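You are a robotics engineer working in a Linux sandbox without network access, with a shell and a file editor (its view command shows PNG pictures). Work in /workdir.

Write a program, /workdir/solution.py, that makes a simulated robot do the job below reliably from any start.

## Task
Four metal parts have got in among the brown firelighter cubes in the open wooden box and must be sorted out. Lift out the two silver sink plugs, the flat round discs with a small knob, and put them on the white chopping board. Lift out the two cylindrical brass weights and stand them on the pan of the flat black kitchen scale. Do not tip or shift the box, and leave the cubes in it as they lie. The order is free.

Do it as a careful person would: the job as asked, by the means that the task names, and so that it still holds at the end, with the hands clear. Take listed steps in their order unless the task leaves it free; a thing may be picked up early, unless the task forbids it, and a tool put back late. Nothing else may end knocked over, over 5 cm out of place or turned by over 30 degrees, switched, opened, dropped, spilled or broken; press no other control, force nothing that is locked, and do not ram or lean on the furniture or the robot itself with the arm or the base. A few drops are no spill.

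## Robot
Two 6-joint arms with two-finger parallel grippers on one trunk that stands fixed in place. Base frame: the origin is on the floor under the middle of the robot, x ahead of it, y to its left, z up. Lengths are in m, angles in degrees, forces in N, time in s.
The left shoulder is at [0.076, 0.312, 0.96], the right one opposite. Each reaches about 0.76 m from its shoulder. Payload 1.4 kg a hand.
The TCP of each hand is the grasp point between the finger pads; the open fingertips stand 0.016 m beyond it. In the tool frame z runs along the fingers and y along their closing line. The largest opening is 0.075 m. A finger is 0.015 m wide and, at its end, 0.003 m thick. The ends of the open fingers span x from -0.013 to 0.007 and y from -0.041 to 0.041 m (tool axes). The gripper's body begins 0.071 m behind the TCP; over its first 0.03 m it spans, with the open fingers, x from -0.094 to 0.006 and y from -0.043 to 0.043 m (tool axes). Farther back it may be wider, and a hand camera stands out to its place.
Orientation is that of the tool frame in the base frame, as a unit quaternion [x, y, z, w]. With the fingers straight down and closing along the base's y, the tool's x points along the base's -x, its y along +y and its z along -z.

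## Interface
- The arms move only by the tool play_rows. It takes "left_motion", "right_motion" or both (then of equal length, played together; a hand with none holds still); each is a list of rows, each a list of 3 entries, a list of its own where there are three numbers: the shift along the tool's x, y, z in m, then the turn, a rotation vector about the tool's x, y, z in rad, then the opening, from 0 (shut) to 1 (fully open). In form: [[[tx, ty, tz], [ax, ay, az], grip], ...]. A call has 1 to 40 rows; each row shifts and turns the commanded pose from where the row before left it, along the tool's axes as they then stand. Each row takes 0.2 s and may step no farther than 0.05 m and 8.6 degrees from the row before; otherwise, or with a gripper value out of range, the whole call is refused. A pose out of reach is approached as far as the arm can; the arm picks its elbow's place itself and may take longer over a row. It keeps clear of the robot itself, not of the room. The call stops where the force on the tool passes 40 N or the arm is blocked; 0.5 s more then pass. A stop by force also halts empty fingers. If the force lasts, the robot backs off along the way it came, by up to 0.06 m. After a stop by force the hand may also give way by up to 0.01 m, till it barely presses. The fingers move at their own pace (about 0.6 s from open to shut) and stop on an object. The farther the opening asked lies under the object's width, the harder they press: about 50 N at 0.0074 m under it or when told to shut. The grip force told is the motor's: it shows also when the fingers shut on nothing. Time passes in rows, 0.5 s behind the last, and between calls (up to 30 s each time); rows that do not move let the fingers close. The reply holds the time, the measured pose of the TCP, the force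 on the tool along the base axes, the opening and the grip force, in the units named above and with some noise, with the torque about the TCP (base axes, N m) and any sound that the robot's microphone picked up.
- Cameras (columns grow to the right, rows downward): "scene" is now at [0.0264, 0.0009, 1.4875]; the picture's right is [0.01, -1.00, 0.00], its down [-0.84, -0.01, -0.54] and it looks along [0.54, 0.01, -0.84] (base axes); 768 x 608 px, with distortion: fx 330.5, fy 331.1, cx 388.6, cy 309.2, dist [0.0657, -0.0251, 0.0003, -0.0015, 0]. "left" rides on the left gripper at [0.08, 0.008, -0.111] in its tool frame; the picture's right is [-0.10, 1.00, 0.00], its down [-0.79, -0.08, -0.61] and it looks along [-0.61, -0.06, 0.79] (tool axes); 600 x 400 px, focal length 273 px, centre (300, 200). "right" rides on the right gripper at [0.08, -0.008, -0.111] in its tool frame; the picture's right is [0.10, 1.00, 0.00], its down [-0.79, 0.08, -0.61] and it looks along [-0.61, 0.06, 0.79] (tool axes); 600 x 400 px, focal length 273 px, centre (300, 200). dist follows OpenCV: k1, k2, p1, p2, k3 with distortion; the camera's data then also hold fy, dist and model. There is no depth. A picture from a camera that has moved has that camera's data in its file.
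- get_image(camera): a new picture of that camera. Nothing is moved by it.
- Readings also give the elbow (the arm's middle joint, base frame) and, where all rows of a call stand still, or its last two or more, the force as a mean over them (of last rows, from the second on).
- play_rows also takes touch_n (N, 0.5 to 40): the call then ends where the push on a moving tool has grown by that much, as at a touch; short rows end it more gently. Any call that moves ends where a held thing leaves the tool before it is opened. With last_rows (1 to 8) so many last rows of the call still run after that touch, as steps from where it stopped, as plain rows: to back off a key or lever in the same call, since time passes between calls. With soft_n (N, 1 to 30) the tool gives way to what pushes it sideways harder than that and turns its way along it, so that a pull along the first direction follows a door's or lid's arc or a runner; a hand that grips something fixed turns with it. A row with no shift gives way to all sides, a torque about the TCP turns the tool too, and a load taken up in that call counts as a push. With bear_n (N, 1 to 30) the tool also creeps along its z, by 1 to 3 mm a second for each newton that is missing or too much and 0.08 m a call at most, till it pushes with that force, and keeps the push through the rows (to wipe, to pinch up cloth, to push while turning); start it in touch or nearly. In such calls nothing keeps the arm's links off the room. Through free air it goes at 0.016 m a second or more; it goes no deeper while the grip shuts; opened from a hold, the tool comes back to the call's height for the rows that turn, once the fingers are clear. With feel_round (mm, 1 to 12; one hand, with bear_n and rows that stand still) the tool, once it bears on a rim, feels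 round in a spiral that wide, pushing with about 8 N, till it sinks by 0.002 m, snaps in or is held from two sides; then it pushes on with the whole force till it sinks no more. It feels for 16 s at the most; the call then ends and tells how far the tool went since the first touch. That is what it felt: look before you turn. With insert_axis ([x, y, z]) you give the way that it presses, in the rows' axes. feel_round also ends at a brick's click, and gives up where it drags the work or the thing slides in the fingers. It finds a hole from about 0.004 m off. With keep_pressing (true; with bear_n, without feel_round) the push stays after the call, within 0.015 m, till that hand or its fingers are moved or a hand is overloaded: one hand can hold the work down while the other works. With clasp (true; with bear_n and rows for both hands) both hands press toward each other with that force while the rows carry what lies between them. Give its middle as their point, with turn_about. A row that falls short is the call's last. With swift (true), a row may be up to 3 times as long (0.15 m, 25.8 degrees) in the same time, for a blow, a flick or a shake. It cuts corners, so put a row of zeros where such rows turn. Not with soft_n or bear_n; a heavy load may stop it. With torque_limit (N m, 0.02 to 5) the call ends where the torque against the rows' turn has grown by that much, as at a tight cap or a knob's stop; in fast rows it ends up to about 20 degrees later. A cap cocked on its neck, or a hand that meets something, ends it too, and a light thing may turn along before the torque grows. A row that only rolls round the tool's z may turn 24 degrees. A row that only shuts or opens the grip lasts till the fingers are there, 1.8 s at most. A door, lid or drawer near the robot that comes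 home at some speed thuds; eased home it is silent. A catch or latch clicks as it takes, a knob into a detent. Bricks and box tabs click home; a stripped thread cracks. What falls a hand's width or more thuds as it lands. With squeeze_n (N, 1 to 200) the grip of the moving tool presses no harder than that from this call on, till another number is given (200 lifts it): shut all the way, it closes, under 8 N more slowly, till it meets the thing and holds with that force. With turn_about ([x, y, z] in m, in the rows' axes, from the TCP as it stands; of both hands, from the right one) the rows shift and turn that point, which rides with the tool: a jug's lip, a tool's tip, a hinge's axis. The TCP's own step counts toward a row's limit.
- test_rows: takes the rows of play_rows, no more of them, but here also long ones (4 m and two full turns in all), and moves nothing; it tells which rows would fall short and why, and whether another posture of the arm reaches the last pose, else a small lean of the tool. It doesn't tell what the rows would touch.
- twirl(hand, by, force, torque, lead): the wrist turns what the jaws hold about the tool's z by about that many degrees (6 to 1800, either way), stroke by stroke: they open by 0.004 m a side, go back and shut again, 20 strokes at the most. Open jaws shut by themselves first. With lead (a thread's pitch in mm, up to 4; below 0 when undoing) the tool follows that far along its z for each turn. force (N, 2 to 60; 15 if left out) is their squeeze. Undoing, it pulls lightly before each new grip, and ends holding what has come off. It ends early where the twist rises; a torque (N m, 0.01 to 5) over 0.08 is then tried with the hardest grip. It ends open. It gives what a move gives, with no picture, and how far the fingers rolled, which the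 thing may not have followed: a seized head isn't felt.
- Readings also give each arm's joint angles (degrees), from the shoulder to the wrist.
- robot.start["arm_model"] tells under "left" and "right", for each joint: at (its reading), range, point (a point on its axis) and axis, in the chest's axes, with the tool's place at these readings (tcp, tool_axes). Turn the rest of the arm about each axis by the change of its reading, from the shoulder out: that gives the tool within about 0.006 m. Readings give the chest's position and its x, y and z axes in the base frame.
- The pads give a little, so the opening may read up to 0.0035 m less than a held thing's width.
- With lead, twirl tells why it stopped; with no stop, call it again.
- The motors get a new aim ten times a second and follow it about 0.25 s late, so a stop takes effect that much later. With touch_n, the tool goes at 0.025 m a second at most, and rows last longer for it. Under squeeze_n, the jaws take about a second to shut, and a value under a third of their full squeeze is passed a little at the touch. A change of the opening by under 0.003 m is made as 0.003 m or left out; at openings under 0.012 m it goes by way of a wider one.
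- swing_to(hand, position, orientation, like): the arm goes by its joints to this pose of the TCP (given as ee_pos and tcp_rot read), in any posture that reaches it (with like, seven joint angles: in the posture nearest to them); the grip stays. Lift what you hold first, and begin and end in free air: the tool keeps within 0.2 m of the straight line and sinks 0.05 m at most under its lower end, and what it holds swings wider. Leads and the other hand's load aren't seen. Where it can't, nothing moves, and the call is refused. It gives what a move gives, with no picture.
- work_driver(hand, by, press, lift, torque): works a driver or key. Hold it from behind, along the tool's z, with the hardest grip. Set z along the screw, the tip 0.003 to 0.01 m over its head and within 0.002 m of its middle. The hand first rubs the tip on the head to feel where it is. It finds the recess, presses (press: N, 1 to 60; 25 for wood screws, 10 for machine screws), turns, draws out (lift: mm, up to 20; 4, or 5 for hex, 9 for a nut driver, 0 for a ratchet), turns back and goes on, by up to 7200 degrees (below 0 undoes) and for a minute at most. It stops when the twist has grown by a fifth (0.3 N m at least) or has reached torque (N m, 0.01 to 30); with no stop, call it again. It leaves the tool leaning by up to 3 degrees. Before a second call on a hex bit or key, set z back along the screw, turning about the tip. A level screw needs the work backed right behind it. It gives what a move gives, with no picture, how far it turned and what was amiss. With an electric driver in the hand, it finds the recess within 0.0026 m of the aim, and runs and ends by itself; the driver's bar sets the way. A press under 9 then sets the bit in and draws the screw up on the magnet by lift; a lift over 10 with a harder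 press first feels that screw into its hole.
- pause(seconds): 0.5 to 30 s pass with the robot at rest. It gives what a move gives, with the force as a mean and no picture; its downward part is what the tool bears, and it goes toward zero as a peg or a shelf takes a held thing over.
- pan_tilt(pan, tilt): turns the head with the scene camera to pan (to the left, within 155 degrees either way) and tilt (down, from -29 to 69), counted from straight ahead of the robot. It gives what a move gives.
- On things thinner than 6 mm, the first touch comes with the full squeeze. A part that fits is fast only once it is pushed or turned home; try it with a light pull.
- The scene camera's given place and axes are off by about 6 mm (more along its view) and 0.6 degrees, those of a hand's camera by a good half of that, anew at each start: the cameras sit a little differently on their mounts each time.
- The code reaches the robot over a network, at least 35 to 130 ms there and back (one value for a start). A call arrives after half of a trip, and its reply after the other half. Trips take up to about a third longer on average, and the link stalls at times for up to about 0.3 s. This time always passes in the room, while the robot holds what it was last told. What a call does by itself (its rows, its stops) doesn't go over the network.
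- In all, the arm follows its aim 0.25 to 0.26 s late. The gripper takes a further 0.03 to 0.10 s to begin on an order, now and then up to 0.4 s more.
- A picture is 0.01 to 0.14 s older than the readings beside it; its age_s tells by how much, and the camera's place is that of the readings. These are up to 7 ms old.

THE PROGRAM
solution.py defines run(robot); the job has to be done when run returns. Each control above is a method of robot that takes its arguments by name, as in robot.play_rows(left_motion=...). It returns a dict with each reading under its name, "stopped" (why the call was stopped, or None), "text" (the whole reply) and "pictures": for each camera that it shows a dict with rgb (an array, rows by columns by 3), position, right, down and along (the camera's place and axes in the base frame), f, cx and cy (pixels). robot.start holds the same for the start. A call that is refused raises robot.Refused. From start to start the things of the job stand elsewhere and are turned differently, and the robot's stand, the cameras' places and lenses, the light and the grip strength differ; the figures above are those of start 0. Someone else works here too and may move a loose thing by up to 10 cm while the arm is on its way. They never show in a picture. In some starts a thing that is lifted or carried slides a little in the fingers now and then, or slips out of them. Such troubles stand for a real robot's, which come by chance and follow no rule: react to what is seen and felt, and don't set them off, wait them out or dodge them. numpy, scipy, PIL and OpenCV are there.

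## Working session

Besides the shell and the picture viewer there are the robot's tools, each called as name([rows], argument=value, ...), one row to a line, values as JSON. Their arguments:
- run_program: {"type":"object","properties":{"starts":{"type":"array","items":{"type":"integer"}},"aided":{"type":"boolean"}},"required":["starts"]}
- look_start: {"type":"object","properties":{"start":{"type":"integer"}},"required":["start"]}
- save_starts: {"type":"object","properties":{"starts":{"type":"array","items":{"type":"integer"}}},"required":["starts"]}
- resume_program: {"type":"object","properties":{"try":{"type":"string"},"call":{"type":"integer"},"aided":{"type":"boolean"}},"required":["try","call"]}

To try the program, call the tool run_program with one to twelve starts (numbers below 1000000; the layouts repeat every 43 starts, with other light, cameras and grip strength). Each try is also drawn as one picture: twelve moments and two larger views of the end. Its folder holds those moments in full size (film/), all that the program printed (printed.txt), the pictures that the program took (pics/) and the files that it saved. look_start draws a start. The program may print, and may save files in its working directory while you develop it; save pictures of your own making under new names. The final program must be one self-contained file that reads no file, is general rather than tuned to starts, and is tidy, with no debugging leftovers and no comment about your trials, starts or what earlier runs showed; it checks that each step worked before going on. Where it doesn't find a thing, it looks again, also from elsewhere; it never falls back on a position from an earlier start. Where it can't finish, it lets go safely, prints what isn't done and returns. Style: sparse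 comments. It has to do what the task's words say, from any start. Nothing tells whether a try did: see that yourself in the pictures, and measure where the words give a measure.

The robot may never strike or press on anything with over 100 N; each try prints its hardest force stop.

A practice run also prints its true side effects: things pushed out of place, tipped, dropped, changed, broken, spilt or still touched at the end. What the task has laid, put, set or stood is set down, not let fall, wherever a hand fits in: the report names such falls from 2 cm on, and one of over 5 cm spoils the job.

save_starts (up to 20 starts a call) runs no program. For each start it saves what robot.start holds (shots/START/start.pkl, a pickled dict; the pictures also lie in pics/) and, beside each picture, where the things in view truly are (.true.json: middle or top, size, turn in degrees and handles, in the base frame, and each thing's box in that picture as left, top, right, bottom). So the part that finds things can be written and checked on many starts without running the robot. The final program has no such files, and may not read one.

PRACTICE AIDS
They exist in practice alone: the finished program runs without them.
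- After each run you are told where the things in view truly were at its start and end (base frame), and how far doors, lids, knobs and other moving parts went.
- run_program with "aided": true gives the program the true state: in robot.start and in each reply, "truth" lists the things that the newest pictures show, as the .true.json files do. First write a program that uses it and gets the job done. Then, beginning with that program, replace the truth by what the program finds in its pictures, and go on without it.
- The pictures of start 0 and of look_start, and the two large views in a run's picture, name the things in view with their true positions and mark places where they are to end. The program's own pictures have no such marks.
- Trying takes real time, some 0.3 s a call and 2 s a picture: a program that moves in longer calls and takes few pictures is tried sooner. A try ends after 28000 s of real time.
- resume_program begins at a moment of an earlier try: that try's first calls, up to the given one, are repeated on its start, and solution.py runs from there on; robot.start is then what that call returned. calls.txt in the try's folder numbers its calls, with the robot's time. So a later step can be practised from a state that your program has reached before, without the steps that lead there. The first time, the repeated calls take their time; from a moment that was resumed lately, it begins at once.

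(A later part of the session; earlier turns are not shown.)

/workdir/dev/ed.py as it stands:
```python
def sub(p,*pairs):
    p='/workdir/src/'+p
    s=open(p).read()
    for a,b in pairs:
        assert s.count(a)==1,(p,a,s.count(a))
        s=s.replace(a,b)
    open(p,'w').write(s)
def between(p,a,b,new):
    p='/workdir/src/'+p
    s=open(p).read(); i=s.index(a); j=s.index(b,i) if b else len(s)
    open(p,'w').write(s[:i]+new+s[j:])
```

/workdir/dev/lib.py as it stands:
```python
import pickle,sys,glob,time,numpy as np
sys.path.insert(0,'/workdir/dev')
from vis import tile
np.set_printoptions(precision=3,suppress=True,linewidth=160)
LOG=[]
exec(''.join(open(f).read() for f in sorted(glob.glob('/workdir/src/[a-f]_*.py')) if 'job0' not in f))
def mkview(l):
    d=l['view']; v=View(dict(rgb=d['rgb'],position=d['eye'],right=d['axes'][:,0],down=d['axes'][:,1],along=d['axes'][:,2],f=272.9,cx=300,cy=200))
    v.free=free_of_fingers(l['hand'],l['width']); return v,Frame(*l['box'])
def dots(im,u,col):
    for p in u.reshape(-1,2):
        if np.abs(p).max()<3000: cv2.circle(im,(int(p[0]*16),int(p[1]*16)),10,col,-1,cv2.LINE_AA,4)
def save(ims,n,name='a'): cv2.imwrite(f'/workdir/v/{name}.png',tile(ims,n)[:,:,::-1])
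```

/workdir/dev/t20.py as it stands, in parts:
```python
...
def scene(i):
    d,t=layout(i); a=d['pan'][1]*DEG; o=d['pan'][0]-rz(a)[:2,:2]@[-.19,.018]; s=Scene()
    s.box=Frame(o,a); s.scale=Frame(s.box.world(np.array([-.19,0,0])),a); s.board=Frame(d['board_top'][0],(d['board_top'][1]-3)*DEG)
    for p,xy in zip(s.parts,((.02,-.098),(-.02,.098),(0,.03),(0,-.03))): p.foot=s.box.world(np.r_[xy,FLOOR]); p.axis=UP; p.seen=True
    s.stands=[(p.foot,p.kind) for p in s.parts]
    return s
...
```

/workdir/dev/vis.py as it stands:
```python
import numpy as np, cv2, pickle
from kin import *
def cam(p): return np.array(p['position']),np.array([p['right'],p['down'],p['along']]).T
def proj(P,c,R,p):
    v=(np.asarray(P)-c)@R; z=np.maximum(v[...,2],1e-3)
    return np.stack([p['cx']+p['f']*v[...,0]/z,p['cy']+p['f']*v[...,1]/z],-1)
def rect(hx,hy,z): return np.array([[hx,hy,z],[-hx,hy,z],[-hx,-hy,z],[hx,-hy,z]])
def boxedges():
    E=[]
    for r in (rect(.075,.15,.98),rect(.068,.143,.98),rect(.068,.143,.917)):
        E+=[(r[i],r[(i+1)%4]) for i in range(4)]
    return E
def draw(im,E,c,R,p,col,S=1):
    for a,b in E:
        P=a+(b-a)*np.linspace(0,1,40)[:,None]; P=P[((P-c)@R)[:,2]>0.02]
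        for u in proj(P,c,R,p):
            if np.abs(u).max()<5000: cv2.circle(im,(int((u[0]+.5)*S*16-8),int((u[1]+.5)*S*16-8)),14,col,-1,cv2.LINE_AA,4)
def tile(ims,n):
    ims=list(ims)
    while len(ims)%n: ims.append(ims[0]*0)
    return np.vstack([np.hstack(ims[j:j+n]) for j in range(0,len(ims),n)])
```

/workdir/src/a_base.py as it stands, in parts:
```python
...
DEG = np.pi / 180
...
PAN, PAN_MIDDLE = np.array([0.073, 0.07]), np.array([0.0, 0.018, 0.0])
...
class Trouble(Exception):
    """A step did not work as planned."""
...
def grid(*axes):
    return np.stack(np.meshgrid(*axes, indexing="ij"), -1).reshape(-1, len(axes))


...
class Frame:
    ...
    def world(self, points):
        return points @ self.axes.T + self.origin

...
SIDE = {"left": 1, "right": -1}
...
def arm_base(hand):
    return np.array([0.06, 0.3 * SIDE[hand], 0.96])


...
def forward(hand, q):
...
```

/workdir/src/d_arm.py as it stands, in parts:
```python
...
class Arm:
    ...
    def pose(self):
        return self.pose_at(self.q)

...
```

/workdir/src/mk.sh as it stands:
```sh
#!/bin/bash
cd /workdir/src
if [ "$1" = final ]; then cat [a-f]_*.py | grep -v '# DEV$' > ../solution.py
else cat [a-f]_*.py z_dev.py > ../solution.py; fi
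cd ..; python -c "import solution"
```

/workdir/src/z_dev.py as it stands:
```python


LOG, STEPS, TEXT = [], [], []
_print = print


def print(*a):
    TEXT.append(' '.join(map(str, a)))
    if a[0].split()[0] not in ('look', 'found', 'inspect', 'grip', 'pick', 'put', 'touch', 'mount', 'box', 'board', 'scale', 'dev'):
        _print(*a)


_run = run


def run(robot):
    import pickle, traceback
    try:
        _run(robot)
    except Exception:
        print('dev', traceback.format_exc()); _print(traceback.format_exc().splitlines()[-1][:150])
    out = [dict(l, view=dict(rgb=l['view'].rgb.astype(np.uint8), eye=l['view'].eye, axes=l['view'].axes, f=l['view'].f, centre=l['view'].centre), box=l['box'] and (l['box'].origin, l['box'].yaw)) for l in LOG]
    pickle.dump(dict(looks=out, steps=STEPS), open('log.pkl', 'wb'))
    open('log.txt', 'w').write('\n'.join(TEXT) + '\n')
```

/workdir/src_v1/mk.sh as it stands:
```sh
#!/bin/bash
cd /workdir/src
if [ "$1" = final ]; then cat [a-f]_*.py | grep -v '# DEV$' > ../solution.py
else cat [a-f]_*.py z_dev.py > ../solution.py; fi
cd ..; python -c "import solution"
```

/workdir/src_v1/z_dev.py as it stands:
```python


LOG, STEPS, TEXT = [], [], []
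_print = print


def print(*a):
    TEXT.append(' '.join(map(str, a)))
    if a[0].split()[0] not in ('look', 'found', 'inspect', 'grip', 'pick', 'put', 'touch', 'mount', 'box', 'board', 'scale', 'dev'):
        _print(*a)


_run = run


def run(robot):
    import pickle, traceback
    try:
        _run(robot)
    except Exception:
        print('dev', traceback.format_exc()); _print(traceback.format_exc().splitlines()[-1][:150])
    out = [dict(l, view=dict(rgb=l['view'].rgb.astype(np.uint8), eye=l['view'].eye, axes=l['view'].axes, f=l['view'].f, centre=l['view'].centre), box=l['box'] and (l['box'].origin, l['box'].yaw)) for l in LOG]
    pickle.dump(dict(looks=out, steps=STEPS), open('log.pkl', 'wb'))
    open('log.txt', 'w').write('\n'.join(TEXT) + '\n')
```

run_program(starts=[8,10,13,14,15,16,17,18])

```text
start 8: the program ran to its end; ended at 556 s after 405 calls; force stops 0; side effects: none; picture: runs/023_start8/film.png
truly, at the start (base frame, m): plug middle [0.47, 0.248, 0.93], turned 90.0 degrees; chopping board top [0.708, -0.216, 0.919], turned -74.0 degrees; plug middle [0.51, 0.052, 0.93], turned 90.0 degrees; two hundred gram weight middle [0.49, 0.12, 0.94], turned 90.0 degrees; kitchen scale pan top [0.68, 0.132, 0.928], turned 180.0 degrees; hundred gram weight middle [0.49, 0.18, 0.935], turned 90.0 degrees; firelighter cube middle [0.445, 0.12, 0.926], turned 90.0 degrees; kindling box middle [0.49, 0.15, 0.945], turned -180.0 degrees; firelighter cube middle [0.535, 0.25, 0.926], turned 90.0 degrees; firelighter cube middle [0.535, 0.18, 0.926], turned 90.0 degrees; kitchen scale tare button middle [0.625, 0.236, 0.929], slid to -0.0 (shut 0.0, open 0.002); kitchen scale middle [0.68, 0.15, 0.919], turned 180.0 degrees
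truly, at the end (base frame, m): plug middle [0.622, -0.286, 0.932], turned 73.0 degrees; chopping board top [0.708, -0.216, 0.919], turned -74.0 degrees; plug middle [0.597, -0.178, 0.932], turned 120.0 degrees; two hundred gram weight middle [0.653, 0.099, 0.951], turned 69.0 degrees; kitchen scale pan top [0.68, 0.132, 0.928], turned -180.0 degrees; hundred gram weight middle [0.653, 0.16, 0.946], turned 77.0 degrees; firelighter cube middle [0.535, 0.25, 0.926], turned 90.0 degrees; kindling box middle [0.49, 0.15, 0.945], turned -180.0 degrees; firelighter cube middle [0.445, 0.12, 0.926], turned 90.0 degrees; firelighter cube middle [0.535, 0.18, 0.926], turned 90.0 degrees; kitchen scale tare button middle [0.625, 0.236, 0.929], slid to -0.0 (shut 0.0, open 0.002)
truly, parts that move: kitchen scale tare button slides from 0 (shut) to 2 (open) mm: -0 at the start, -0 to -0 on the way, -0 at the end; island chest top drawer slides from 0 (shut) to 440 (open) mm: 0 at the start, 0 to 0 on the way, 0 at the end
The plug has to be tried again: the right arm stopped: stopped in row 3 (right hand): the held thing left the tool; the commanded pose is now the measured one.

start 10: the program ran to its end; ended at 508 s after 361 calls; force stops 0; side effects: none; picture: runs/023_start10/film.png
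truly, at the start (base frame, m): plug middle [0.47, 0.271, 0.93], turned 90.0 degrees; chopping board top [0.648, -0.147, 0.919], turned -85.0 degrees; plug middle [0.51, 0.075, 0.93], turned 90.0 degrees; two hundred gram weight middle [0.49, 0.143, 0.94], turned 90.0 degrees; kitchen scale pan top [0.68, 0.155, 0.928], turned 180.0 degrees; hundred gram weight middle [0.49, 0.203, 0.935], turned 90.0 degrees; firelighter cube middle [0.535, 0.273, 0.926], turned 90.0 degrees; chopping board middle [0.648, -0.147, 0.914], turned -88.0 degrees; firelighter cube middle [0.445, 0.143, 0.926], turned 90.0 degrees; kindling box middle [0.49, 0.173, 0.945], turned -180.0 degrees; firelighter cube middle [0.535, 0.203, 0.926], turned 90.0 degrees; kitchen scale tare button middle [0.625, 0.259, 0.929], slid to -0.0 (shut 0.0, open 0.002)
truly, at the end (base frame, m): plug middle [0.542, -0.208, 0.932], turned 17.0 degrees; chopping board top [0.648, -0.147, 0.919], turned -85.0 degrees; plug middle [0.537, -0.097, 0.932], turned 76.0 degrees; two hundred gram weight middle [0.651, 0.123, 0.951], turned 78.0 degrees; kitchen scale pan top [0.68, 0.155, 0.928], turned -180.0 degrees; hundred gram weight middle [0.65, 0.183, 0.946], turned 91.0 degrees; firelighter cube middle [0.535, 0.273, 0.926], turned 90.0 degrees; kindling box middle [0.49, 0.173, 0.945], turned -180.0 degrees; firelighter cube middle [0.445, 0.143, 0.926], turned 90.0 degrees; firelighter cube middle [0.535, 0.203, 0.926], turned 90.0 degrees; kitchen scale tare button middle [0.625, 0.259, 0.929], slid to -0.0 (shut 0.0, open 0.002)
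truly, parts that move: kitchen scale tare button slides from 0 (shut) to 2 (open) mm: -0 at the start, -0 to -0 on the way, -0 at the end; island chest top drawer slides from 0 (shut) to 440 (open) mm: 0 at the start, 0 to 0 on the way, 0 at the end; island chest second drawer slides from 0 (shut) to 440 (open) mm: 0 at the start, 0 to 0 on the way, 0 at the end; island chest third drawer slides from 0 (shut) to 440 (open) mm: 0 at the start, 0 to 0 on the way, 0 at the end

start 13: the program ran to its end; ended at 748 s after 480 calls; force stops 0; side effects: none; picture: runs/023_start13/film.png
truly, at the start (base frame, m): plug middle [0.47, 0.294, 0.93], turned 90.0 degrees; chopping board top [0.61, -0.178, 0.919], turned 110.0 degrees; plug middle [0.51, 0.098, 0.93], turned 90.0 degrees; two hundred gram weight middle [0.49, 0.166, 0.94], turned 90.0 degrees; kitchen scale pan top [0.68, 0.178, 0.928], turned 180.0 degrees; hundred gram weight middle [0.49, 0.226, 0.935], turned 90.0 degrees; chopping board middle [0.61, -0.178, 0.914], turned 107.0 degrees; firelighter cube middle [0.535, 0.296, 0.926], turned 90.0 degrees; kindling box middle [0.49, 0.196, 0.945], turned -180.0 degrees; island chest top drawer middle [0.61, -0.116, 0.785], slid to 0.0 (shut 0.0, open 0.44); firelighter cube middle [0.535, 0.226, 0.926], turned 90.0 degrees; island chest second drawer middle [0.61, -0.116, 0.655], slid to 0.0 (shut 0.0, open 0.44); kitchen scale tare button middle [0.625, 0.282, 0.929], slid to -0.0 (shut 0.0, open 0.002)
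truly, at the end (base frame, m): plug middle [0.526, -0.262, 0.932], turned 12.0 degrees; chopping board top [0.61, -0.178, 0.919], turned 110.0 degrees; plug middle [0.492, -0.158, 0.932], turned 60.0 degrees; two hundred gram weight middle [0.656, 0.205, 0.951], turned 91.0 degrees; kitchen scale pan top [0.68, 0.178, 0.928], turned -180.0 degrees; hundred gram weight middle [0.653, 0.146, 0.946], turned 72.0 degrees; firelighter cube middle [0.535, 0.296, 0.926], turned 90.0 degrees; kindling box middle [0.49, 0.196, 0.945], turned 180.0 degrees; firelighter cube middle [0.445, 0.166, 0.926], turned 90.0 degrees; firelighter cube middle [0.535, 0.226, 0.926], turned 90.0 degrees; kitchen scale tare button middle [0.625, 0.282, 0.929], slid to -0.0 (shut 0.0, open 0.002)
truly, parts that move: island chest top drawer slides from 0 (shut) to 440 (open) mm: 0 at the start, 0 to 0 on the way, 0 at the end; island chest second drawer slides from 0 (shut) to 440 (open) mm: 0 at the start, 0 to 0 on the way, 0 at the end; kitchen scale tare button slides from 0 (shut) to 2 (open) mm: -0 at the start, -0 to -0 on the way, -0 at the end
The small weight has to be tried again: it is not in the fingers.

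start 14: the program ran to its end; ended at 428 s after 300 calls; force stops 0; side effects: none; picture: runs/023_start14/film.png
truly, at the start (base frame, m): plug middle [0.412, 0.178, 0.93], turned 90.0 degrees; chopping board top [0.714, -0.228, 0.919], turned 88.0 degrees; plug middle [0.452, -0.018, 0.93], turned 90.0 degrees; two hundred gram weight middle [0.432, 0.05, 0.94], turned 90.0 degrees; kitchen scale pan top [0.622, 0.062, 0.928], turned 180.0 degrees; hundred gram weight middle [0.432, 0.11, 0.935], turned 90.0 degrees; firelighter cube middle [0.477, 0.18, 0.926], turned 90.0 degrees; kindling box middle [0.432, 0.08, 0.945], turned -180.0 degrees; firelighter cube middle [0.477, 0.11, 0.926], turned 90.0 degrees; firelighter cube middle [0.387, 0.05, 0.926], turned 90.0 degrees; kitchen scale tare button middle [0.567, 0.166, 0.929], slid to -0.0 (shut 0.0, open 0.002); kitchen scale middle [0.622, 0.08, 0.919], turned 180.0 degrees; island chest top drawer middle [0.66, -0.166, 0.785], slid to 0.0 (shut 0.0, open 0.44); chopping board middle [0.714, -0.228, 0.914], turned 85.0 degrees; island chest second drawer middle [0.66, -0.166, 0.655], slid to 0.0 (shut 0.0, open 0.44)
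truly, at the end (base frame, m): plug middle [0.615, -0.158, 0.932], turned 12.0 degrees; chopping board top [0.714, -0.228, 0.919], turned 88.0 degrees; plug middle [0.608, -0.274, 0.932], turned 107.0 degrees; two hundred gram weight middle [0.596, 0.029, 0.951], turned 73.0 degrees; kitchen scale pan top [0.622, 0.062, 0.928], turned -180.0 degrees; hundred gram weight middle [0.594, 0.089, 0.946], turned 88.0 degrees; firelighter cube middle [0.477, 0.18, 0.926], turned 90.0 degrees; firelighter cube middle [0.477, 0.11, 0.926], turned 90.0 degrees; kindling box middle [0.432, 0.08, 0.945], turned 180.0 degrees; kitchen scale tare button middle [0.567, 0.166, 0.929], slid to -0.0 (shut 0.0, open 0.002); firelighter cube middle [0.387, 0.05, 0.926], turned 90.0 degrees
truly, parts that move: kitchen scale tare button slides from 0 (shut) to 2 (open) mm: -0 at the start, -0 to -0 on the way, -0 at the end; island chest top drawer slides from 0 (shut) to 440 (open) mm: 0 at the start, 0 to 0 on the way, 0 at the end; island chest second drawer slides from 0 (shut) to 440 (open) mm: 0 at the start, 0 to 0 on the way, 0 at the end

start 15: the program ran to its end; ended at 524 s after 369 calls; force stops 0; side effects: none; picture: runs/023_start15/film.png
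truly, at the start (base frame, m): plug middle [0.47, 0.229, 0.93], turned 90.0 degrees; chopping board top [0.664, -0.221, 0.919], turned 113.0 degrees; plug middle [0.51, 0.033, 0.93], turned 90.0 degrees; two hundred gram weight middle [0.49, 0.101, 0.94], turned 90.0 degrees; kitchen scale pan top [0.68, 0.113, 0.928], turned -180.0 degrees; hundred gram weight middle [0.49, 0.161, 0.935], turned 90.0 degrees; firelighter cube middle [0.535, 0.231, 0.926], turned 90.0 degrees; firelighter cube middle [0.445, 0.101, 0.926], turned 90.0 degrees; kindling box middle [0.49, 0.131, 0.945], turned -180.0 degrees; firelighter cube middle [0.535, 0.161, 0.926], turned 90.0 degrees; kitchen scale tare button middle [0.625, 0.217, 0.929], slid to -0.0 (shut 0.0, open 0.002); kitchen scale middle [0.68, 0.131, 0.919], turned -180.0 degrees
truly, at the end (base frame, m): plug middle [0.617, -0.237, 0.932], turned 71.0 degrees; chopping board top [0.664, -0.221, 0.919], turned 113.0 degrees; plug middle [0.576, -0.307, 0.932], turned 103.0 degrees; two hundred gram weight middle [0.654, 0.08, 0.951], turned 70.0 degrees; kitchen scale pan top [0.68, 0.113, 0.928], turned -180.0 degrees; hundred gram weight middle [0.652, 0.143, 0.946], turned 77.0 degrees; firelighter cube middle [0.535, 0.231, 0.926], turned 90.0 degrees; kindling box middle [0.49, 0.131, 0.945], turned 180.0 degrees; firelighter cube middle [0.535, 0.161, 0.926], turned 90.0 degrees; firelighter cube middle [0.445, 0.101, 0.926], turned 90.0 degrees; kitchen scale tare button middle [0.625, 0.217, 0.929], slid to -0.0 (shut 0.0, open 0.002)
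truly, parts that move: kitchen scale tare button slides from 0 (shut) to 2 (open) mm: -0 at the start, -0 to -0 on the way, -0 at the end; island chest top drawer slides from 0 (shut) to 440 (open) mm: 0 at the start, 0 to 0 on the way, 0 at the end

start 16: the program ran to its end; ended at 553 s after 389 calls; force stops 0; side effects: none; picture: runs/023_start16/film.png
truly, at the start (base frame, m): plug middle [0.397, 0.228, 0.93], turned 90.0 degrees; chopping board top [0.505, -0.245, 0.919], turned 99.0 degrees; plug middle [0.437, 0.032, 0.93], turned 90.0 degrees; two hundred gram weight middle [0.417, 0.1, 0.94], turned 90.0 degrees; kitchen scale pan top [0.607, 0.112, 0.928], turned -180.0 degrees; hundred gram weight middle [0.417, 0.16, 0.935], turned 90.0 degrees; firelighter cube middle [0.462, 0.23, 0.926], turned 90.0 degrees; kindling box middle [0.417, 0.13, 0.945], turned -180.0 degrees; firelighter cube middle [0.462, 0.16, 0.926], turned 90.0 degrees; firelighter cube middle [0.372, 0.1, 0.926], turned 90.0 degrees; kitchen scale tare button middle [0.552, 0.216, 0.929], slid to -0.0 (shut 0.0, open 0.002); kitchen scale middle [0.607, 0.13, 0.919], turned -180.0 degrees; chopping board middle [0.505, -0.245, 0.914], turned 96.0 degrees
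truly, at the end (base frame, m): plug middle [0.408, -0.309, 0.932], turned 12.0 degrees; chopping board top [0.505, -0.245, 0.919], turned 99.0 degrees; plug middle [0.394, -0.197, 0.932], turned 60.0 degrees; two hundred gram weight middle [0.576, 0.138, 0.951], turned 102.0 degrees; kitchen scale pan top [0.607, 0.112, 0.928], turned -180.0 degrees; hundred gram weight middle [0.572, 0.079, 0.946], turned 97.0 degrees; firelighter cube middle [0.462, 0.23, 0.926], turned 90.0 degrees; chopping board middle [0.505, -0.245, 0.914], turned 96.0 degrees; firelighter cube middle [0.462, 0.16, 0.926], turned 90.0 degrees; kindling box middle [0.417, 0.13, 0.945], turned -180.0 degrees; firelighter cube middle [0.372, 0.1, 0.926], turned 90.0 degrees; kitchen scale tare button middle [0.552, 0.216, 0.929], slid to -0.0 (shut 0.0, open 0.002)
truly, parts that move: kitchen scale tare button slides from 0 (shut) to 2 (open) mm: -0 at the start, -0 to -0 on the way, -0 at the end; island chest top drawer slides from 0 (shut) to 440 (open) mm: 0 at the start, 0 to 0 on the way, 0 at the end
The plug has to be tried again: it is not in the fingers.

start 17: the program ran to its end; ended at 613 s after 428 calls; force stops 0; side effects: plug was let fall 4 cm into its place; picture: runs/023_start17/film.png
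truly, at the start (base frame, m): plug middle [0.47, 0.238, 0.93], turned 90.0 degrees; chopping board top [0.752, -0.206, 0.919], turned 5.0 degrees; plug middle [0.51, 0.042, 0.93], turned 90.0 degrees; two hundred gram weight middle [0.49, 0.11, 0.94], turned 90.0 degrees; kitchen scale pan top [0.68, 0.122, 0.928], turned -180.0 degrees; hundred gram weight middle [0.49, 0.17, 0.935], turned 90.0 degrees; firelighter cube middle [0.535, 0.24, 0.926], turned 90.0 degrees; kindling box middle [0.49, 0.14, 0.945], turned -180.0 degrees; firelighter cube middle [0.535, 0.17, 0.926], turned 90.0 degrees; kitchen scale tare button middle [0.625, 0.226, 0.929], slid to -0.0 (shut 0.0, open 0.002); kitchen scale middle [0.68, 0.14, 0.919], turned -180.0 degrees
truly, at the end (base frame, m): plug middle [0.691, -0.152, 0.932], turned 69.0 degrees; chopping board top [0.752, -0.206, 0.919], turned 5.0 degrees; plug middle [0.696, -0.263, 0.932], turned 93.0 degrees; two hundred gram weight middle [0.653, 0.09, 0.951], turned 71.0 degrees; kitchen scale pan top [0.68, 0.122, 0.928], turned -180.0 degrees; hundred gram weight middle [0.652, 0.152, 0.946], turned 85.0 degrees; firelighter cube middle [0.535, 0.24, 0.926], turned 90.0 degrees; kindling box middle [0.49, 0.14, 0.945], turned -180.0 degrees; firelighter cube middle [0.535, 0.17, 0.926], turned 90.0 degrees
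truly, parts that move: kitchen scale tare button slides from 0 (shut) to 2 (open) mm: -0 at the start, -0 to -0 on the way, -0 at the end; island chest top drawer slides from 0 (shut) to 440 (open) mm: 0 at the start, 0 to 0 on the way, 0 at the end
The plug has to be tried again: it is not in the fingers.

start 18: the program ran to its end; ended at 524 s after 348 calls; force stops 0; side effects: none; picture: runs/023_start18/film.png
truly, at the start (base frame, m): plug middle [0.52, 0.118, 0.93], turned 90.0 degrees; chopping board top [0.706, -0.286, 0.919], turned -81.0 degrees; plug middle [0.56, -0.078, 0.93], turned 90.0 degrees; two hundred gram weight middle [0.54, -0.01, 0.94], turned 90.0 degrees; kitchen scale pan top [0.73, 0.002, 0.928], turned 180.0 degrees; hundred gram weight middle [0.54, 0.05, 0.935], turned 90.0 degrees; firelighter cube middle [0.585, 0.12, 0.926], turned 90.0 degrees; kindling box middle [0.54, 0.02, 0.945], turned -180.0 degrees; firelighter cube middle [0.585, 0.05, 0.926], turned 90.0 degrees; chopping board middle [0.706, -0.286, 0.914], turned -84.0 degrees; kitchen scale tare button middle [0.675, 0.106, 0.929], slid to -0.0 (shut 0.0, open 0.002); island chest second drawer middle [0.66, -0.166, 0.655], slid to 0.0 (shut 0.0, open 0.44)
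truly, at the end (base frame, m): plug middle [0.696, -0.228, 0.932], turned 71.0 degrees; chopping board top [0.706, -0.286, 0.919], turned -81.0 degrees; plug middle [0.602, -0.291, 0.932], turned 100.0 degrees; two hundred gram weight middle [0.688, -0.024, 0.951], turned 98.0 degrees; kitchen scale pan top [0.73, 0.002, 0.928], turned -180.0 degrees; hundred gram weight middle [0.689, 0.028, 0.946], turned 70.0 degrees
truly, parts that move: kitchen scale tare button slides from 0 (shut) to 2 (open) mm: -0 at the start, -0 to -0 on the way, -0 at the end; island chest second drawer slides from 0 (shut) to 440 (open) mm: 0 at the start, 0 to 0 on the way, 0 at the end
```

```bash
cd /workdir/runs; cat > ../dev/lg.sh <<'E'
#!/bin/bash
grep -v '^look\|^mount\|^box\|^board\|^scale' /workdir/runs/$1/log.txt | cut -c1-${2:-130}
E
chmod +x ../dev/lg.sh; ../dev/lg.sh 023_start17; echo; ../dev/lg.sh 023_start13 | head -50
```

```text
dev changes []
found plug 6 0.2 [ 19.5 -98.  917. ]
found plug 6 0.18 [-20.  97. 917.]
found large weight 6 0.25 [ -0. -29. 917.]
found small weight 6 0.19 [5.00e-01 2.95e+01 9.17e+02]
found small weight 1 0.17 [ -1.  30. 917.]
pick small weight left (0.0145, 0.024, 0) 38 10.5 11 [-1.5  0.5  0. ]
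grip [ 0.5  0.1 -1. ] 0.0234 [ 0.6  0.2 -1.1]
put left 40 21.2 10 [0.65  0.142 0.928]
touch [ 2.  -1.6 -1.2] 10.5
dev changes [[176.0, 15.0], [-9.0, 27.0]]
found small weight 1 0.11 [159.8  14.4 928. ]
found small weight 3 0.2 [159.8  12.4 928. ]
found large weight 1 0.21 [  1.5 -31.  917. ]
pick large weight left (0.016, 0.031, 0) 44 11.0 11 [ 1.5 -2.   0. ]
grip [ 0.4  0.1 -0.4] 0.0299 [-0.1 -0.4 -0.5]
put left 44 14.8 10 [0.65  0.082 0.928]
touch [ 4.9 -1.5 -0.7] 10.4
dev changes [[186.0, -48.0], [-7.0, -31.0]]
found large weight 1 0.25 [161.8 -51.1 928. ]
found plug 1 0.2 [ 17.5 -98.  917. ]
pick plug right (0.018, 0.02, 0) 42 10.8 11 [-2. -0.  0.]
grip [-0.7  1.6 -0.2] 0.0 [1.4 2.  1.1]
The plug has to be tried again: it is not in the fingers.
dev changes [[6.0, -109.0]]
found plug 1 0.08 [  38. -110.  917.]
found plug 3 0.04 [  7.5 -85.  917. ]
found fallen 0.12 [ -8.8 -73.6 943.5] [ 0.56  0.17 -0.81]
found plug 6 0.21 [-16. -87. 917.]
found plug 1 0.21 [-16.  -88.5 917. ]
pick plug right (0.018, 0.02, 0) 34 10.6 11 [ 0.  -1.5  0. ]
grip [-0.  -1.5  1.8] 0.0198 [-0. -1.  2.]
put right 44 40.3 11 [ 0.695 -0.27   0.919]
touch [ 1.5 -0.1 32.1] 4.8
dev changes [[187.0, -397.0], [-12.0, -104.0]]
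found plug 1 0.17 [ 198.6 -400.   919. ]
found plug 1 0.36 [-20.  98. 917.]
pick plug left (0.018, 0.02, 0) 24 10.5 11 [0. 1. 0.]
grip [-0.  -0.4  0.5] 0.0191 [-0.2 -0.9  0.4]
put left 24 11.0 11 [0.51  0.033 0.917]
touch [0.3 0.3 1.6] 5.4
dev changes [[12.0, -112.0], [-12.0, 92.0]]
found plug 1 0.25 [ 19.5 -97.  917. ]
found plug 1 0.23 [ 19.5 -97.  917. ]
pick plug right (0.018, 0.02, 0) 44 10.5 11 [ 0. -0.  0.]
grip [0.2 1.1 1.8] 0.0198 [ 1.5 -0.2  1.8]
put right 46 35.0 11 [ 0.692 -0.16   0.919]
touch [-0.2  0.8  0.4] 14.6
dev changes [[180.0, -288.0], [11.0, -112.0]]
found plug 1 0.18 [ 194.8 -290.1  919. ]

dev changes []
found plug 6 0.21 [ 19.  -98.5 917. ]
found plug 6 0.17 [-20.5  97.  917. ]
found fallen 0.17 [-20.   96.4 917. ] [ 0.04 -0.01  1.  ]
found large weight 6 0.24 [-5.00e-01 -3.00e+01  9.17e+02]
found small weight 6 0.18 [5.00e-01 3.00e+01 9.17e+02]
found small weight 1 0.19 [  1.   29.5 917. ]
pick small weight left (0.0145, 0.024, 0) 40 13.8 11 [ 0.5 -0.5  0. ]
grip [ 0.2 -0.1  0.4] 0.0 [ 0.  -0.3 -1.4]
The small weight has to be tried again: it is not in the fingers.
dev changes [[-11.0, 27.0]]
found small weight 1 0.06 [-11.6  48.9 917. ]
found small weight 3 0.03 [-15.1  42.4 917. ]
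found fallen 0.07 [ -3.6  26.6 929.9] [ 0.04  1.   -0.04]
found small weight 6 0.13 [-50.  33. 917.]
found fallen 0.1 [-41.9 -46.5 929.6] [-0.    1.   -0.03]
found large weight 1 0.21 [-5.00e-01 -2.95e+01  9.17e+02]
pick large weight left (0.016, 0.031, 0) 38 11.5 11 [0.  0.5 0. ]
grip [-0.3  0.2 -1.1] 0.03 [-0.2  0.2 -1.2]
put left 40 24.5 10 [0.645 0.202 0.928]
touch [ 4.  -0.8 -1.5] 7.7
dev changes [[175.0, 12.0], [-7.0, -31.0]]
found large weight 1 0.13 [162.3   9.5 928. ]
found plug 1 0.25 [ 19.5 -98.5 917. ]
pick plug left (0.018, 0.02, 0) 42 10.2 11 [ 0.5 -0.   0. ]
grip [-0.3 -0.8  0.5] 0.019 [ 0.9 -0.3  1. ]
put left 46 36.1 11 [ 0.485 -0.161  0.919]
touch [ 0.7 -1.3  3.7] 8.8
dev changes [[12.0, -110.0], [-13.0, -350.0]]
found plug 1 0.21 [   1.6 -353.2  919. ]
found plug 1 0.18 [-19.5  97.  917. ]
pick plug left (0.018, 0.02, 0) 20 11.1 11 [1. 0. 0.]
grip [0.3 0.  0.3] 0.0196 [0.1 0.5 0.2]
put left 20 11.1 11 [ 0.453 -0.018  0.91 ]
touch [-0.7 -0.4  1.2] 25.3
dev changes [[-45.0, -210.0], [-16.0, 67.0], [-17.0, 97.0]]
found plug 1 0.32 [ -31.5 -208.   910. ]
found plug 1 0.28 [ -32.5 -209.   910. ]
pick plug right (0.018, 0.02, 0) 20 25.0 11 [-1. -1.  0.]
grip [-0.6 -0.9  0.5] 0.0193 [-0.7 -0.6  0.6]
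put right 20 42.7 11 [ 0.517 -0.266  0.919]
touch [ 0.3 -0.3 -2.3] 11.1
dev changes [[23.0, -452.0], [-45.0, -210.0]]
found plug 1 0.2 [  34.5 -459.1  919. ]
found small weight 1 0.2 [-51.   34.5 917. ]
pick small weight left (0.0145, 0.024, 0) 2 6.5 11 [-1.   1.5  0. ]
grip [-0.7  0.4 -0.7] 0.0232 [-0.2  0.1 -0.6]
put left 8 20.6 11 [0.485 0.222 0.917]
touch [-0.1 -0.4 -1.6] 9.4
dev changes [[-8.0, 27.0]]
```

```bash
cd /workdir/dev; cat > t31.py <<'E'
from lib import *
# list every lowering: height above the aim and push
def lowerings(r):
    S=pickle.load(open(f'/workdir/runs/{r}/log.pkl','rb'))['steps']
    out=[];cur=[]
    for hand,q,cmd,got,miss,held in S:
        z=forward(hand,got)[0][2]; zq=forward(hand,q)[0][2]; push=z-forward(hand,cmd)[0][2]
        if held: cur.append((zq,z,push))
        elif cur: out.append(cur); cur=[]
    res=[]
    for c in out:
        c=np.array(c); up=np.flatnonzero(np.diff(c[:,0])>-0.0005); k=up[-1]+1 if len(up) else 0
        if len(c)-k>4: res.append(c[k:])
    return res
if __name__=='__main__':
  for r in sys.argv[1:]:
    for c in lowerings(r):
        print(r[-2:],' '.join(f'{(z-c[-1,1])*1000:.0f}/{p*1000:.0f}' for _,z,p in c[-14:]))
E
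python t31.py 023_start{17,13,8,10,18}
```

```text
17 82/-5 69/-4 62/1 45/-0 32/-0 23/0 2/-12 2/-13 2/-13 2/-12 2/-8 2/-3 1/3 0/10
17 68/-12 48/-20 50/-10 33/-11 9/-24 6/-27 6/-26 3/-26 2/-24 2/-20 1/-15 1/-8 1/1 0/10
17 66/-0 45/-5 30/-9 32/2 14/2 -13/-11 0/5
17 95/1 82/3 66/2 55/4 30/-9 26/-8 20/-6 9/-8 6/-7 1/-8 1/-4 1/-0 0/5
17 82/-13 78/-10 79/2 62/5 43/3 28/-0 20/0 13/1 2/-4 2/-2 1/-1 1/3 0/8 0/15
13 70/-9 54/-12 41/-15 36/-9 24/-9 2/-23 2/-24 2/-24 2/-23 1/-20 2/-15 1/-9 1/-1 0/8
13 96/3 77/2 61/-1 53/2 33/-5 29/-1 13/-6 5/-9 1/-9 1/-7 1/-3 0/2 0/9
13 94/1 79/0 69/3 57/4 41/2 34/7 18/4 15/8 7/8 1/6 1/9 1/13 0/18 0/25
13 91/2 65/-6 55/-6 45/-6 33/-6 23/-6 14/-7 12/-5 5/-6 2/-6 1/-5 1/-1 0/4 0/11
13 96/-0 84/2 69/2 57/2 46/4 33/4 24/5 12/2 5/-1 1/-3 1/-2 1/-0 1/4 0/9
13 82/-2 67/-1 55/1 40/-0 25/-4 16/-4 8/-6 1/-9 0/-8 1/-5 0/-0 0/6
t8 84/-4 64/-7 56/-4 43/-3 28/-4 19/-4 2/-13 2/-12 0/-12 0/-9 -0/-5 -1/0 0/8
t8 81/-15 67/-15 60/-10 41/-14 37/-7 23/-8 8/-14 4/-15 1/-17 1/-15 1/-12 0/-7 -0/-1 0/7
t8 81/-14 68/-15 57/-14 44/-15 39/-9 24/-10 18/-8 13/-5 9/-2 7/1 1/1 1/6 1/11 0/19
t8 93/0 77/-1 64/-2 55/1 36/-5 23/-8 17/-8 9/-9 4/-9 1/-9 1/-6 1/-1 0/5
t8 79/-15 67/-15 55/-14 42/-15 33/-12 24/-10 14/-10 13/-4 6/-3 4/0 1/3 1/8 0/15
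10 86/-4 60/-15 66/-2 40/-11 38/-4 23/-5 13/-7 3/-12 2/-12 2/-10 2/-7 1/-4 1/3 0/10
10 80/-11 54/-24 64/-8 45/-10 23/-18 22/-12 2/-23 1/-24 1/-22 1/-20 0/-16 1/-10 1/-3 0/6
10 94/-3 84/0 71/2 60/6 35/-4 33/2 5/-15 7/-14 5/-14 3/-12 3/-8 2/-4 2/3 0/9
10 94/-0 79/-0 69/4 52/1 32/-8 26/-7 18/-8 10/-8 5/-8 3/-6 1/-4 1/1 0/7
10 101/3 80/2 66/1 54/1 43/2 34/6 16/1 10/0 6/2 3/3 4/7 3/12 0/17
18 80/-9 68/-9 56/-9 43/-9 32/-9 22/-9 13/-10 10/-7 8/-4 3/-4 0/-2 0/2 0/8
18 70/-16 56/-17 52/-10 32/-14 9/-27 12/-24 10/-21 3/-24 2/-22 3/-19 2/-14 2/-8 0/-1 0/8
18 97/1 80/1 65/-1 54/0 41/-1 33/2 18/-0 3/-9 9/-2 7/1 2/2 0/5
18 99/0 67/-15 74/-3 55/-5 48/1 27/-5 17/-6 9/-8 1/-12 1/-11 1/-8 1/-4 0/1 0/8
18 86/-5 71/-4 55/-6 43/-7 38/-0 18/-7 12/-7 6/-8 1/-10 2/-8 1/-5 1/-0 0/6
```

```bash
cd /workdir/dev; python - <<'E'
from ed import *
between('d_arm.py','            height, push = self.pose[0][2], self.push','        raise Trouble("the part did not come','''            height, push = self.pose[0][2] - bottom[2], self.push
            if height < 0.03:
                stalled = any(push - p > max(0.012, 3 * abs(z - height)) for z, p in trail[:-1])
                if stalled and push > max(0.004, height) and height < min(trail)[0] + 0.003:
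                    return
                trail.append((height, push))
            elif push > 0.03:
                break
''')
E
cat layouts.py | head -20; ls /workdir/shots | head -70 | tr '\n' ' '; python - <<'E'
from t20 import *
for i in (12,19,34,22,25):
    s=scene(i); print(i,'box',s.box.origin[:2].round(3),'scale',s.scale.origin[:2].round(3),'board',s.board.origin[:2].round(3),round(s.board.yaw/DEG))
    for p in s.parts: print('   ',p.kind.name,p.foot[:2].round(3),[round(float(np.linalg.norm((p.foot-arm_base(h))[:2])),3) for h in SIDE])
    pan=s.scale.world(grid([-.07,.07],[-.07,.07],[0])+PAN_MIDDLE)
    print('    pan',[np.linalg.norm((pan-arm_base(h))[:,:2],axis=1).round(3) for h in SIDE])
E
```

```text
import json,numpy as np,pickle
def layout(i):
    t=json.load(open(f'/workdir/shots/{i}/pics/000_scene.true.json'))['things']
    d={}
    for o in t:
        if o['name']=='kindling box': d['box']=(np.array(o['centre'][:2]),o['yaw'])
        if o['name']=='chopping board' and 'centre' in o: d['board']=(np.array(o['centre'][:2]),o['yaw'])
        if o['name']=='chopping board' and 'top' in o: d['board_top']=(np.array(o['top'][:2]),o['yaw'])
        if o['name']=='kitchen scale pan': d['pan']=(np.array(o['top'][:2]),o['yaw'])
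    return d,t
if __name__=='__main__':
    for i in range(33,43):
        d,t=layout(i); print(i,d,[o['name'] for o in t] if 'box' not in d else '')
0 1 10 11 12 13 14 15 16 17 18 19 2 20 21 22 23 24 25 26 27 28 29 3 30 31 32 33 34 35 36 37 38 39 4 40 41 42 5 6 7 8 9 12 box [0.7   0.007] scale [ 0.835 -0.127] board [ 0.576 -0.312] 45
    plug [0.756 0.091] [0.726, 0.798]
    plug [ 0.645 -0.076] [0.696, 0.626]
    large weight [ 0.679 -0.014] [0.694, 0.682]
    small weight [0.722 0.028] [0.715, 0.739]
    pan [array([0.967, 0.933, 0.835, 0.796]), array([0.876, 0.764, 0.805, 0.682])]
19 box [0.696 0.003] scale [ 0.831 -0.131] board [ 0.548 -0.306] 45
    plug [0.752 0.087] [0.724, 0.792]
    plug [ 0.641 -0.08 ] [0.695, 0.621]
    large weight [ 0.675 -0.018] [0.693, 0.677]
    small weight [0.718 0.024] [0.713, 0.733]
    pan [array([0.965, 0.932, 0.833, 0.795]), array([0.871, 0.76 , 0.8  , 0.677])]
34 box [0.679 0.07 ] scale [ 0.814 -0.064] board [ 0.565 -0.299] 56
    plug [0.735 0.154] [0.69, 0.813]
    plug [ 0.624 -0.013] [0.645, 0.633]
    large weight [0.658 0.049] [0.649, 0.692]
    small weight [0.701 0.091] [0.674, 0.751]
    pan [array([0.921, 0.881, 0.791, 0.745]), array([0.869, 0.751, 0.808, 0.68 ])]
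22 box [0.638 0.111] scale [ 0.773 -0.023] board [ 0.605 -0.337] -120
    plug [0.694 0.195] [0.642, 0.804]
    plug [0.583 0.028] [0.59, 0.617]
    large weight [0.617 0.09 ] [0.595, 0.68]
    small weight [0.66  0.132] [0.623, 0.739]
    pan [array([0.867, 0.824, 0.739, 0.689]), array([0.841, 0.719, 0.789, 0.656])]
25 box [0.606 0.054] scale [ 0.741 -0.08 ] board [ 0.505 -0.28 ] -138
    plug [0.662 0.138] [0.623, 0.744]
    plug [ 0.551 -0.029] [0.591, 0.561]
    large weight [0.585 0.033] [0.589, 0.622]
    small weight [0.628 0.075] [0.61, 0.68]
    pan [array([0.862, 0.83 , 0.73 , 0.692]), array([0.794, 0.677, 0.735, 0.605])]
```

look_start(start=12)

```text
clock: 0.0
left_ee_pos: [0.3931, 0.3008, 0.8905]
left_tcp_rot: [0.003, 1.0, 0.004, -0.009]
left_wrist_force: [-0.3, -0.1, -0.9]
left_ft_torque: [0.03, 0.0, -0.01]
left_width: 0.075
left_finger_force: 0.1
left_joint angles: [0.1, 26.5, 0.0, 92.5, 62.0, 90.4, -0.2]
left_elbow: [0.1978, 0.2999, 1.1961]
right_ee_pos: [0.3785, -0.4082, 0.8851]
right_tcp_rot: [-0.002, 1.0, 0.002, 0.002]
right_wrist_force: [0.2, -0.6, -0.6]
right_ft_torque: [0.0, -0.01, -0.02]
right_width: 0.075
right_finger_force: 0.0
right_joint angles: [-16.7, 26.0, 0.0, 94.2, 59.6, 89.7, -16.9]
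right_elbow: [0.19, -0.3392, 1.1969]
chest position: [-0.0001, 0.0001, 0.9598]
chest axes: [[1.0, 0.0, 0.0], [0.0, 1.0, 0.0], [0.0, 0.0, 1.0]]
head pan, tilt: [-6.7, 43.4]
pictures: runs/024_start12/pics/000_scene.png, runs/024_start12/pics/000_right.png, runs/024_start12/pics/000_left.png
```

View /workdir/runs/024_start12/pics/000_scene.png

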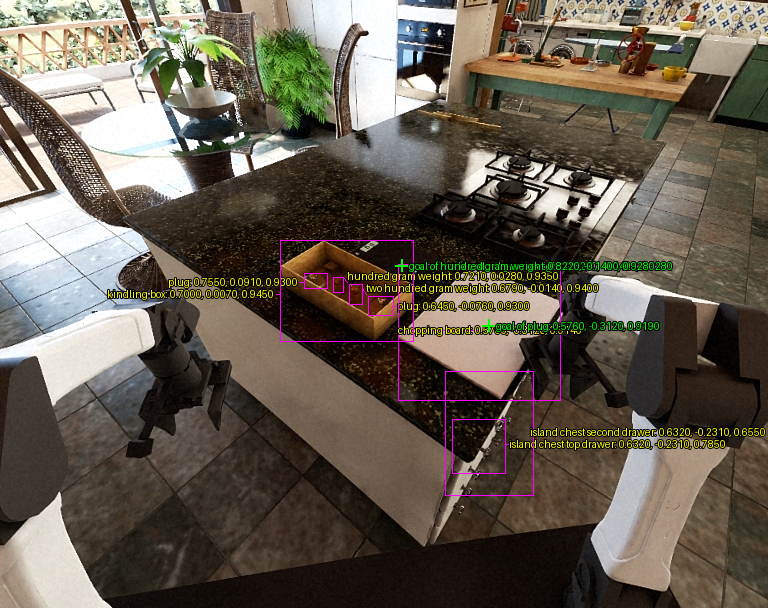

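```bash
cd /workdir; python - <<'E'
import pickle
s=pickle.load(open('shots/12/start.pkl','rb'))
import json
m=s['arm_model']['right']
print(json.dumps(m)[:1500])
E
sed -n 1,3p runs/012_start0/printed.txt | cut -c1-200; ls dev
```

```text
{"at": [-16.73, 26.02, 0.0, 94.23, 59.58, 89.69, -16.94], "range": [[-148.0, 173.0], [-88.0, 118.0], [0.0, 0.0], [2.0, 175.0], [-88.0, 88.0], [2.0, 178.0], [-118.0, 118.0]], "point": [[0.06, -0.3, -0.0409], [0.0792, -0.3057, 0.0], [0.0792, -0.3057, 0.0], [0.1901, -0.3391, 0.2372], [0.4217, -0.4087, 0.1656], [0.4597, -0.4201, 0.0917], [0.4221, -0.4086, 0.0563]], "axis": [[0.0, 0.0, 1.0], [0.2878, 0.9577, 0.0], [0.0, 0.0, 0.0], [0.2878, 0.9577, 0.0], [0.2878, 0.9577, 0.0], [-0.9577, 0.2878, -0.0028], [0.0043, 0.0043, -1.0]], "slides": [false, false, false, false, false, false, false], "tcp": [0.3786, -0.4082, -0.0749], "tool_axes": [[-1.0, -0.0037, -0.0043], [-0.0037, 1.0, 0.0043], [0.0043, 0.0043, -1.0]]}
box 1.64 0.99
mount right [ 5.8  2.2 -6.8] 0.76
mount right [ 5.8  2.2 -6.8] 0.76
__pycache__
ed.py
exp1.py
exp2.py
exp3.py
fing.pkl
fit.py
kin.py
kin0.py
layouts.py
lg.sh
lib.py
m1.py
m2.py
m3.py
m4.py
m5.py
m6.py
plan0.py
res1.pkl
t1.py
t10.py
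t11.py
t12.py
t13.py
t14.py
t15.py
t16.py
t17.py
t18.py
t19.py
t2.py
t20.py
t21.py
t22.py
t23.py
t24.py
t25.py
t26.py
t27.py
t28.py
t29.py
t3.py
t30.py
t31.py
t4.py
t5.py
t6.py
t7.py
t8.py
t9.py
util.py
vis.py
```

```bash
cd /workdir; src/mk.sh
```

```text
(no output)
```

run_program(starts=[25,22,12,34])

```text
start 25: the program ran to its end; ended at 570 s after 348 calls; force stops 0; side effects: none; picture: runs/025_start25/film.png
truly, at the start (base frame, m): plug middle [0.661, 0.138, 0.93], turned 45.0 degrees; chopping board top [0.505, -0.28, 0.919], turned -135.0 degrees; plug middle [0.551, -0.029, 0.93], turned 45.0 degrees; two hundred gram weight middle [0.585, 0.033, 0.94], turned 45.0 degrees; kitchen scale pan top [0.728, -0.093, 0.928], turned 135.0 degrees; hundred gram weight middle [0.627, 0.076, 0.935], turned 45.0 degrees; chopping board middle [0.505, -0.28, 0.914], turned -138.0 degrees; firelighter cube middle [0.553, 0.065, 0.926], turned 45.0 degrees; kindling box middle [0.606, 0.054, 0.945], turned 135.0 degrees; island chest top drawer middle [0.561, -0.16, 0.785], slid to 0.0 (shut 0.0, open 0.44); firelighter cube middle [0.659, 0.044, 0.926], turned 45.0 degrees; firelighter cube middle [0.709, 0.093, 0.926], turned 45.0 degrees; island chest second drawer middle [0.561, -0.16, 0.655], slid to 0.0 (shut 0.0, open 0.44)
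truly, at the end (base frame, m): plug middle [0.661, 0.138, 0.93], turned 45.0 degrees; chopping board top [0.505, -0.28, 0.919], turned -136.0 degrees; plug middle [0.479, -0.162, 0.932], turned 56.0 degrees; two hundred gram weight middle [0.69, -0.091, 0.951], turned 30.0 degrees; hundred gram weight middle [0.707, -0.134, 0.946], turned 38.0 degrees; chopping board middle [0.505, -0.28, 0.914], turned -139.0 degrees
truly, parts that move: island chest top drawer slides from 0 (shut) to 440 (open) mm: 0 at the start, 0 to 0 on the way, 0 at the end; island chest second drawer slides from 0 (shut) to 440 (open) mm: 0 at the start, 0 to 0 on the way, 0 at the end; kitchen scale tare button slides from 0 (shut) to 2 (open) mm: -0 at the start, -0 to -0 on the way, -0 at the end; island chest third drawer slides from 0 (shut) to 440 (open) mm: 0 at the start, 0 to 0 on the way, 0 at the end
Not done: a plug is not on the board.

start 22: the program ran to its end; ended at 705 s after 397 calls; force stops 0; side effects: none; picture: runs/025_start22/film.png
truly, at the start (base frame, m): plug middle [0.694, 0.194, 0.93], turned 45.0 degrees; chopping board top [0.605, -0.337, 0.919], turned -117.0 degrees; plug middle [0.583, 0.028, 0.93], turned 45.0 degrees; two hundred gram weight middle [0.617, 0.09, 0.94], turned 45.0 degrees; kitchen scale pan top [0.76, -0.036, 0.928], turned 135.0 degrees; hundred gram weight middle [0.66, 0.132, 0.935], turned 45.0 degrees; firelighter cube middle [0.585, 0.122, 0.926], turned 45.0 degrees; kindling box middle [0.639, 0.111, 0.945], turned 135.0 degrees; chopping board middle [0.605, -0.337, 0.914], turned -120.0 degrees; firelighter cube middle [0.692, 0.1, 0.926], turned 45.0 degrees; firelighter cube middle [0.741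, 0.15, 0.926], turned 45.0 degrees; island chest top drawer middle [0.632, -0.231, 0.785], slid to 0.0 (shut 0.0, open 0.44); island chest second drawer middle [0.632, -0.231, 0.655], slid to 0.0 (shut 0.0, open 0.44)
truly, at the end (base frame, m): plug middle [0.694, 0.194, 0.93], turned 45.0 degrees; chopping board top [0.605, -0.337, 0.919], turned -117.0 degrees; plug middle [0.524, -0.221, 0.932], turned 59.0 degrees; two hundred gram weight middle [0.708, -0.041, 0.951], turned 26.0 degrees; hundred gram weight middle [0.742, -0.074, 0.946], turned 38.0 degrees; chopping board middle [0.605, -0.337, 0.914], turned -120.0 degrees
truly, parts that move: island chest top drawer slides from 0 (shut) to 440 (open) mm: 0 at the start, 0 to 0 on the way, 0 at the end; island chest second drawer slides from 0 (shut) to 440 (open) mm: 0 at the start, 0 to 0 on the way, 0 at the end; kitchen scale tare button slides from 0 (shut) to 2 (open) mm: -0 at the start, -0 to -0 on the way, -0 at the end; island chest third drawer slides from 0 (shut) to 440 (open) mm: 0 at the start, 0 to 0 on the way, 0 at the end
The small weight has to be tried again: it is not in the fingers.
Not done: a plug is not on the board.

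start 12: the program ran to its end; ended at 71 s after 23 calls; force stops 0; side effects: none; picture: runs/025_start12/film.png
truly, at the start (base frame, m): plug middle [0.755, 0.091, 0.93], turned 45.0 degrees; chopping board top [0.576, -0.312, 0.919], turned 48.0 degrees; plug middle [0.645, -0.076, 0.93], turned 45.0 degrees; two hundred gram weight middle [0.679, -0.014, 0.94], turned 45.0 degrees; kitchen scale pan top [0.822, -0.14, 0.928], turned 135.0 degrees; hundred gram weight middle [0.721, 0.028, 0.935], turned 45.0 degrees; chopping board middle [0.576, -0.312, 0.914], turned 45.0 degrees; island chest top drawer middle [0.632, -0.231, 0.785], slid to 0.0 (shut 0.0, open 0.44); island chest second drawer middle [0.632, -0.231, 0.655], slid to 0.0 (shut 0.0, open 0.44); kindling box middle [0.7, 0.007, 0.945], turned 135.0 degrees
truly, at the end (base frame, m): plug middle [0.755, 0.091, 0.93], turned 45.0 degrees; chopping board top [0.576, -0.312, 0.919], turned 48.0 degrees; plug middle [0.645, -0.076, 0.93], turned 45.0 degrees; two hundred gram weight middle [0.679, -0.014, 0.94], turned 45.0 degrees; kitchen scale pan top [0.822, -0.14, 0.928], turned 135.0 degrees; hundred gram weight middle [0.721, 0.028, 0.935], turned 45.0 degrees; chopping board middle [0.576, -0.312, 0.914], turned 45.0 degrees
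truly, parts that move: island chest top drawer slides from 0 (shut) to 440 (open) mm: 0 at the start, 0 to 0 on the way, 0 at the end; island chest second drawer slides from 0 (shut) to 440 (open) mm: 0 at the start, 0 to 0 on the way, 0 at the end; kitchen scale tare button slides from 0 (shut) to 2 (open) mm: -0 at the start, -0 to -0 on the way, -0 at the end
Not done: a plug is not on the board.
Not done: a plug is not on the board.
Not done: a large weight is not on the scale.
Not done: a small weight is not on the scale.

start 34: the program ran to its end; ended at 326 s after 170 calls; force stops 0; side effects: none; picture: runs/025_start34/film.png
truly, at the start (base frame, m): plug middle [0.735, 0.153, 0.93], turned 45.0 degrees; chopping board top [0.565, -0.299, 0.919], turned 59.0 degrees; plug middle [0.624, -0.013, 0.93], turned 45.0 degrees; two hundred gram weight middle [0.658, 0.049, 0.94], turned 45.0 degrees; kitchen scale pan top [0.801, -0.077, 0.928], turned 135.0 degrees; hundred gram weight middle [0.701, 0.091, 0.935], turned 45.0 degrees; chopping board middle [0.565, -0.299, 0.914], turned 56.0 degrees; firelighter cube middle [0.626, 0.081, 0.926], turned 45.0 degrees; kindling box middle [0.68, 0.07, 0.945], turned 135.0 degrees; island chest top drawer middle [0.632, -0.231, 0.785], slid to 0.0 (shut 0.0, open 0.44); firelighter cube middle [0.733, 0.059, 0.926], turned 45.0 degrees; firelighter cube middle [0.782, 0.109, 0.926], turned 45.0 degrees; island chest second drawer middle [0.632, -0.231, 0.655], slid to 0.0 (shut 0.0, open 0.44)
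truly, at the end (base frame, m): plug middle [0.735, 0.153, 0.93], turned 45.0 degrees; chopping board top [0.565, -0.299, 0.919], turned 59.0 degrees; plug middle [0.514, -0.195, 0.932], turned 52.0 degrees; two hundred gram weight middle [0.658, 0.049, 0.94], turned 45.0 degrees; kitchen scale pan top [0.801, -0.077, 0.928], turned 135.0 degrees; hundred gram weight middle [0.676, 0.109, 0.935], turned 45.0 degrees; chopping board middle [0.565, -0.299, 0.914], turned 56.0 degrees
truly, parts that move: island chest top drawer slides from 0 (shut) to 440 (open) mm: 0 at the start, 0 to 0 on the way, 0 at the end; island chest second drawer slides from 0 (shut) to 440 (open) mm: 0 at the start, 0 to 0 on the way, 0 at the end; kitchen scale tare button slides from 0 (shut) to 2 (open) mm: -0 at the start, -0 to -0 on the way, -0 at the end; island chest third drawer slides from 0 (shut) to 440 (open) mm: 0 at the start, 0 to 0 on the way, 0 at the end
The small weight has to be tried again: it is not in the fingers.
Not done: a plug is not on the board.
Not done: a large weight is not on the scale.
Not done: a small weight is not on the scale.
```

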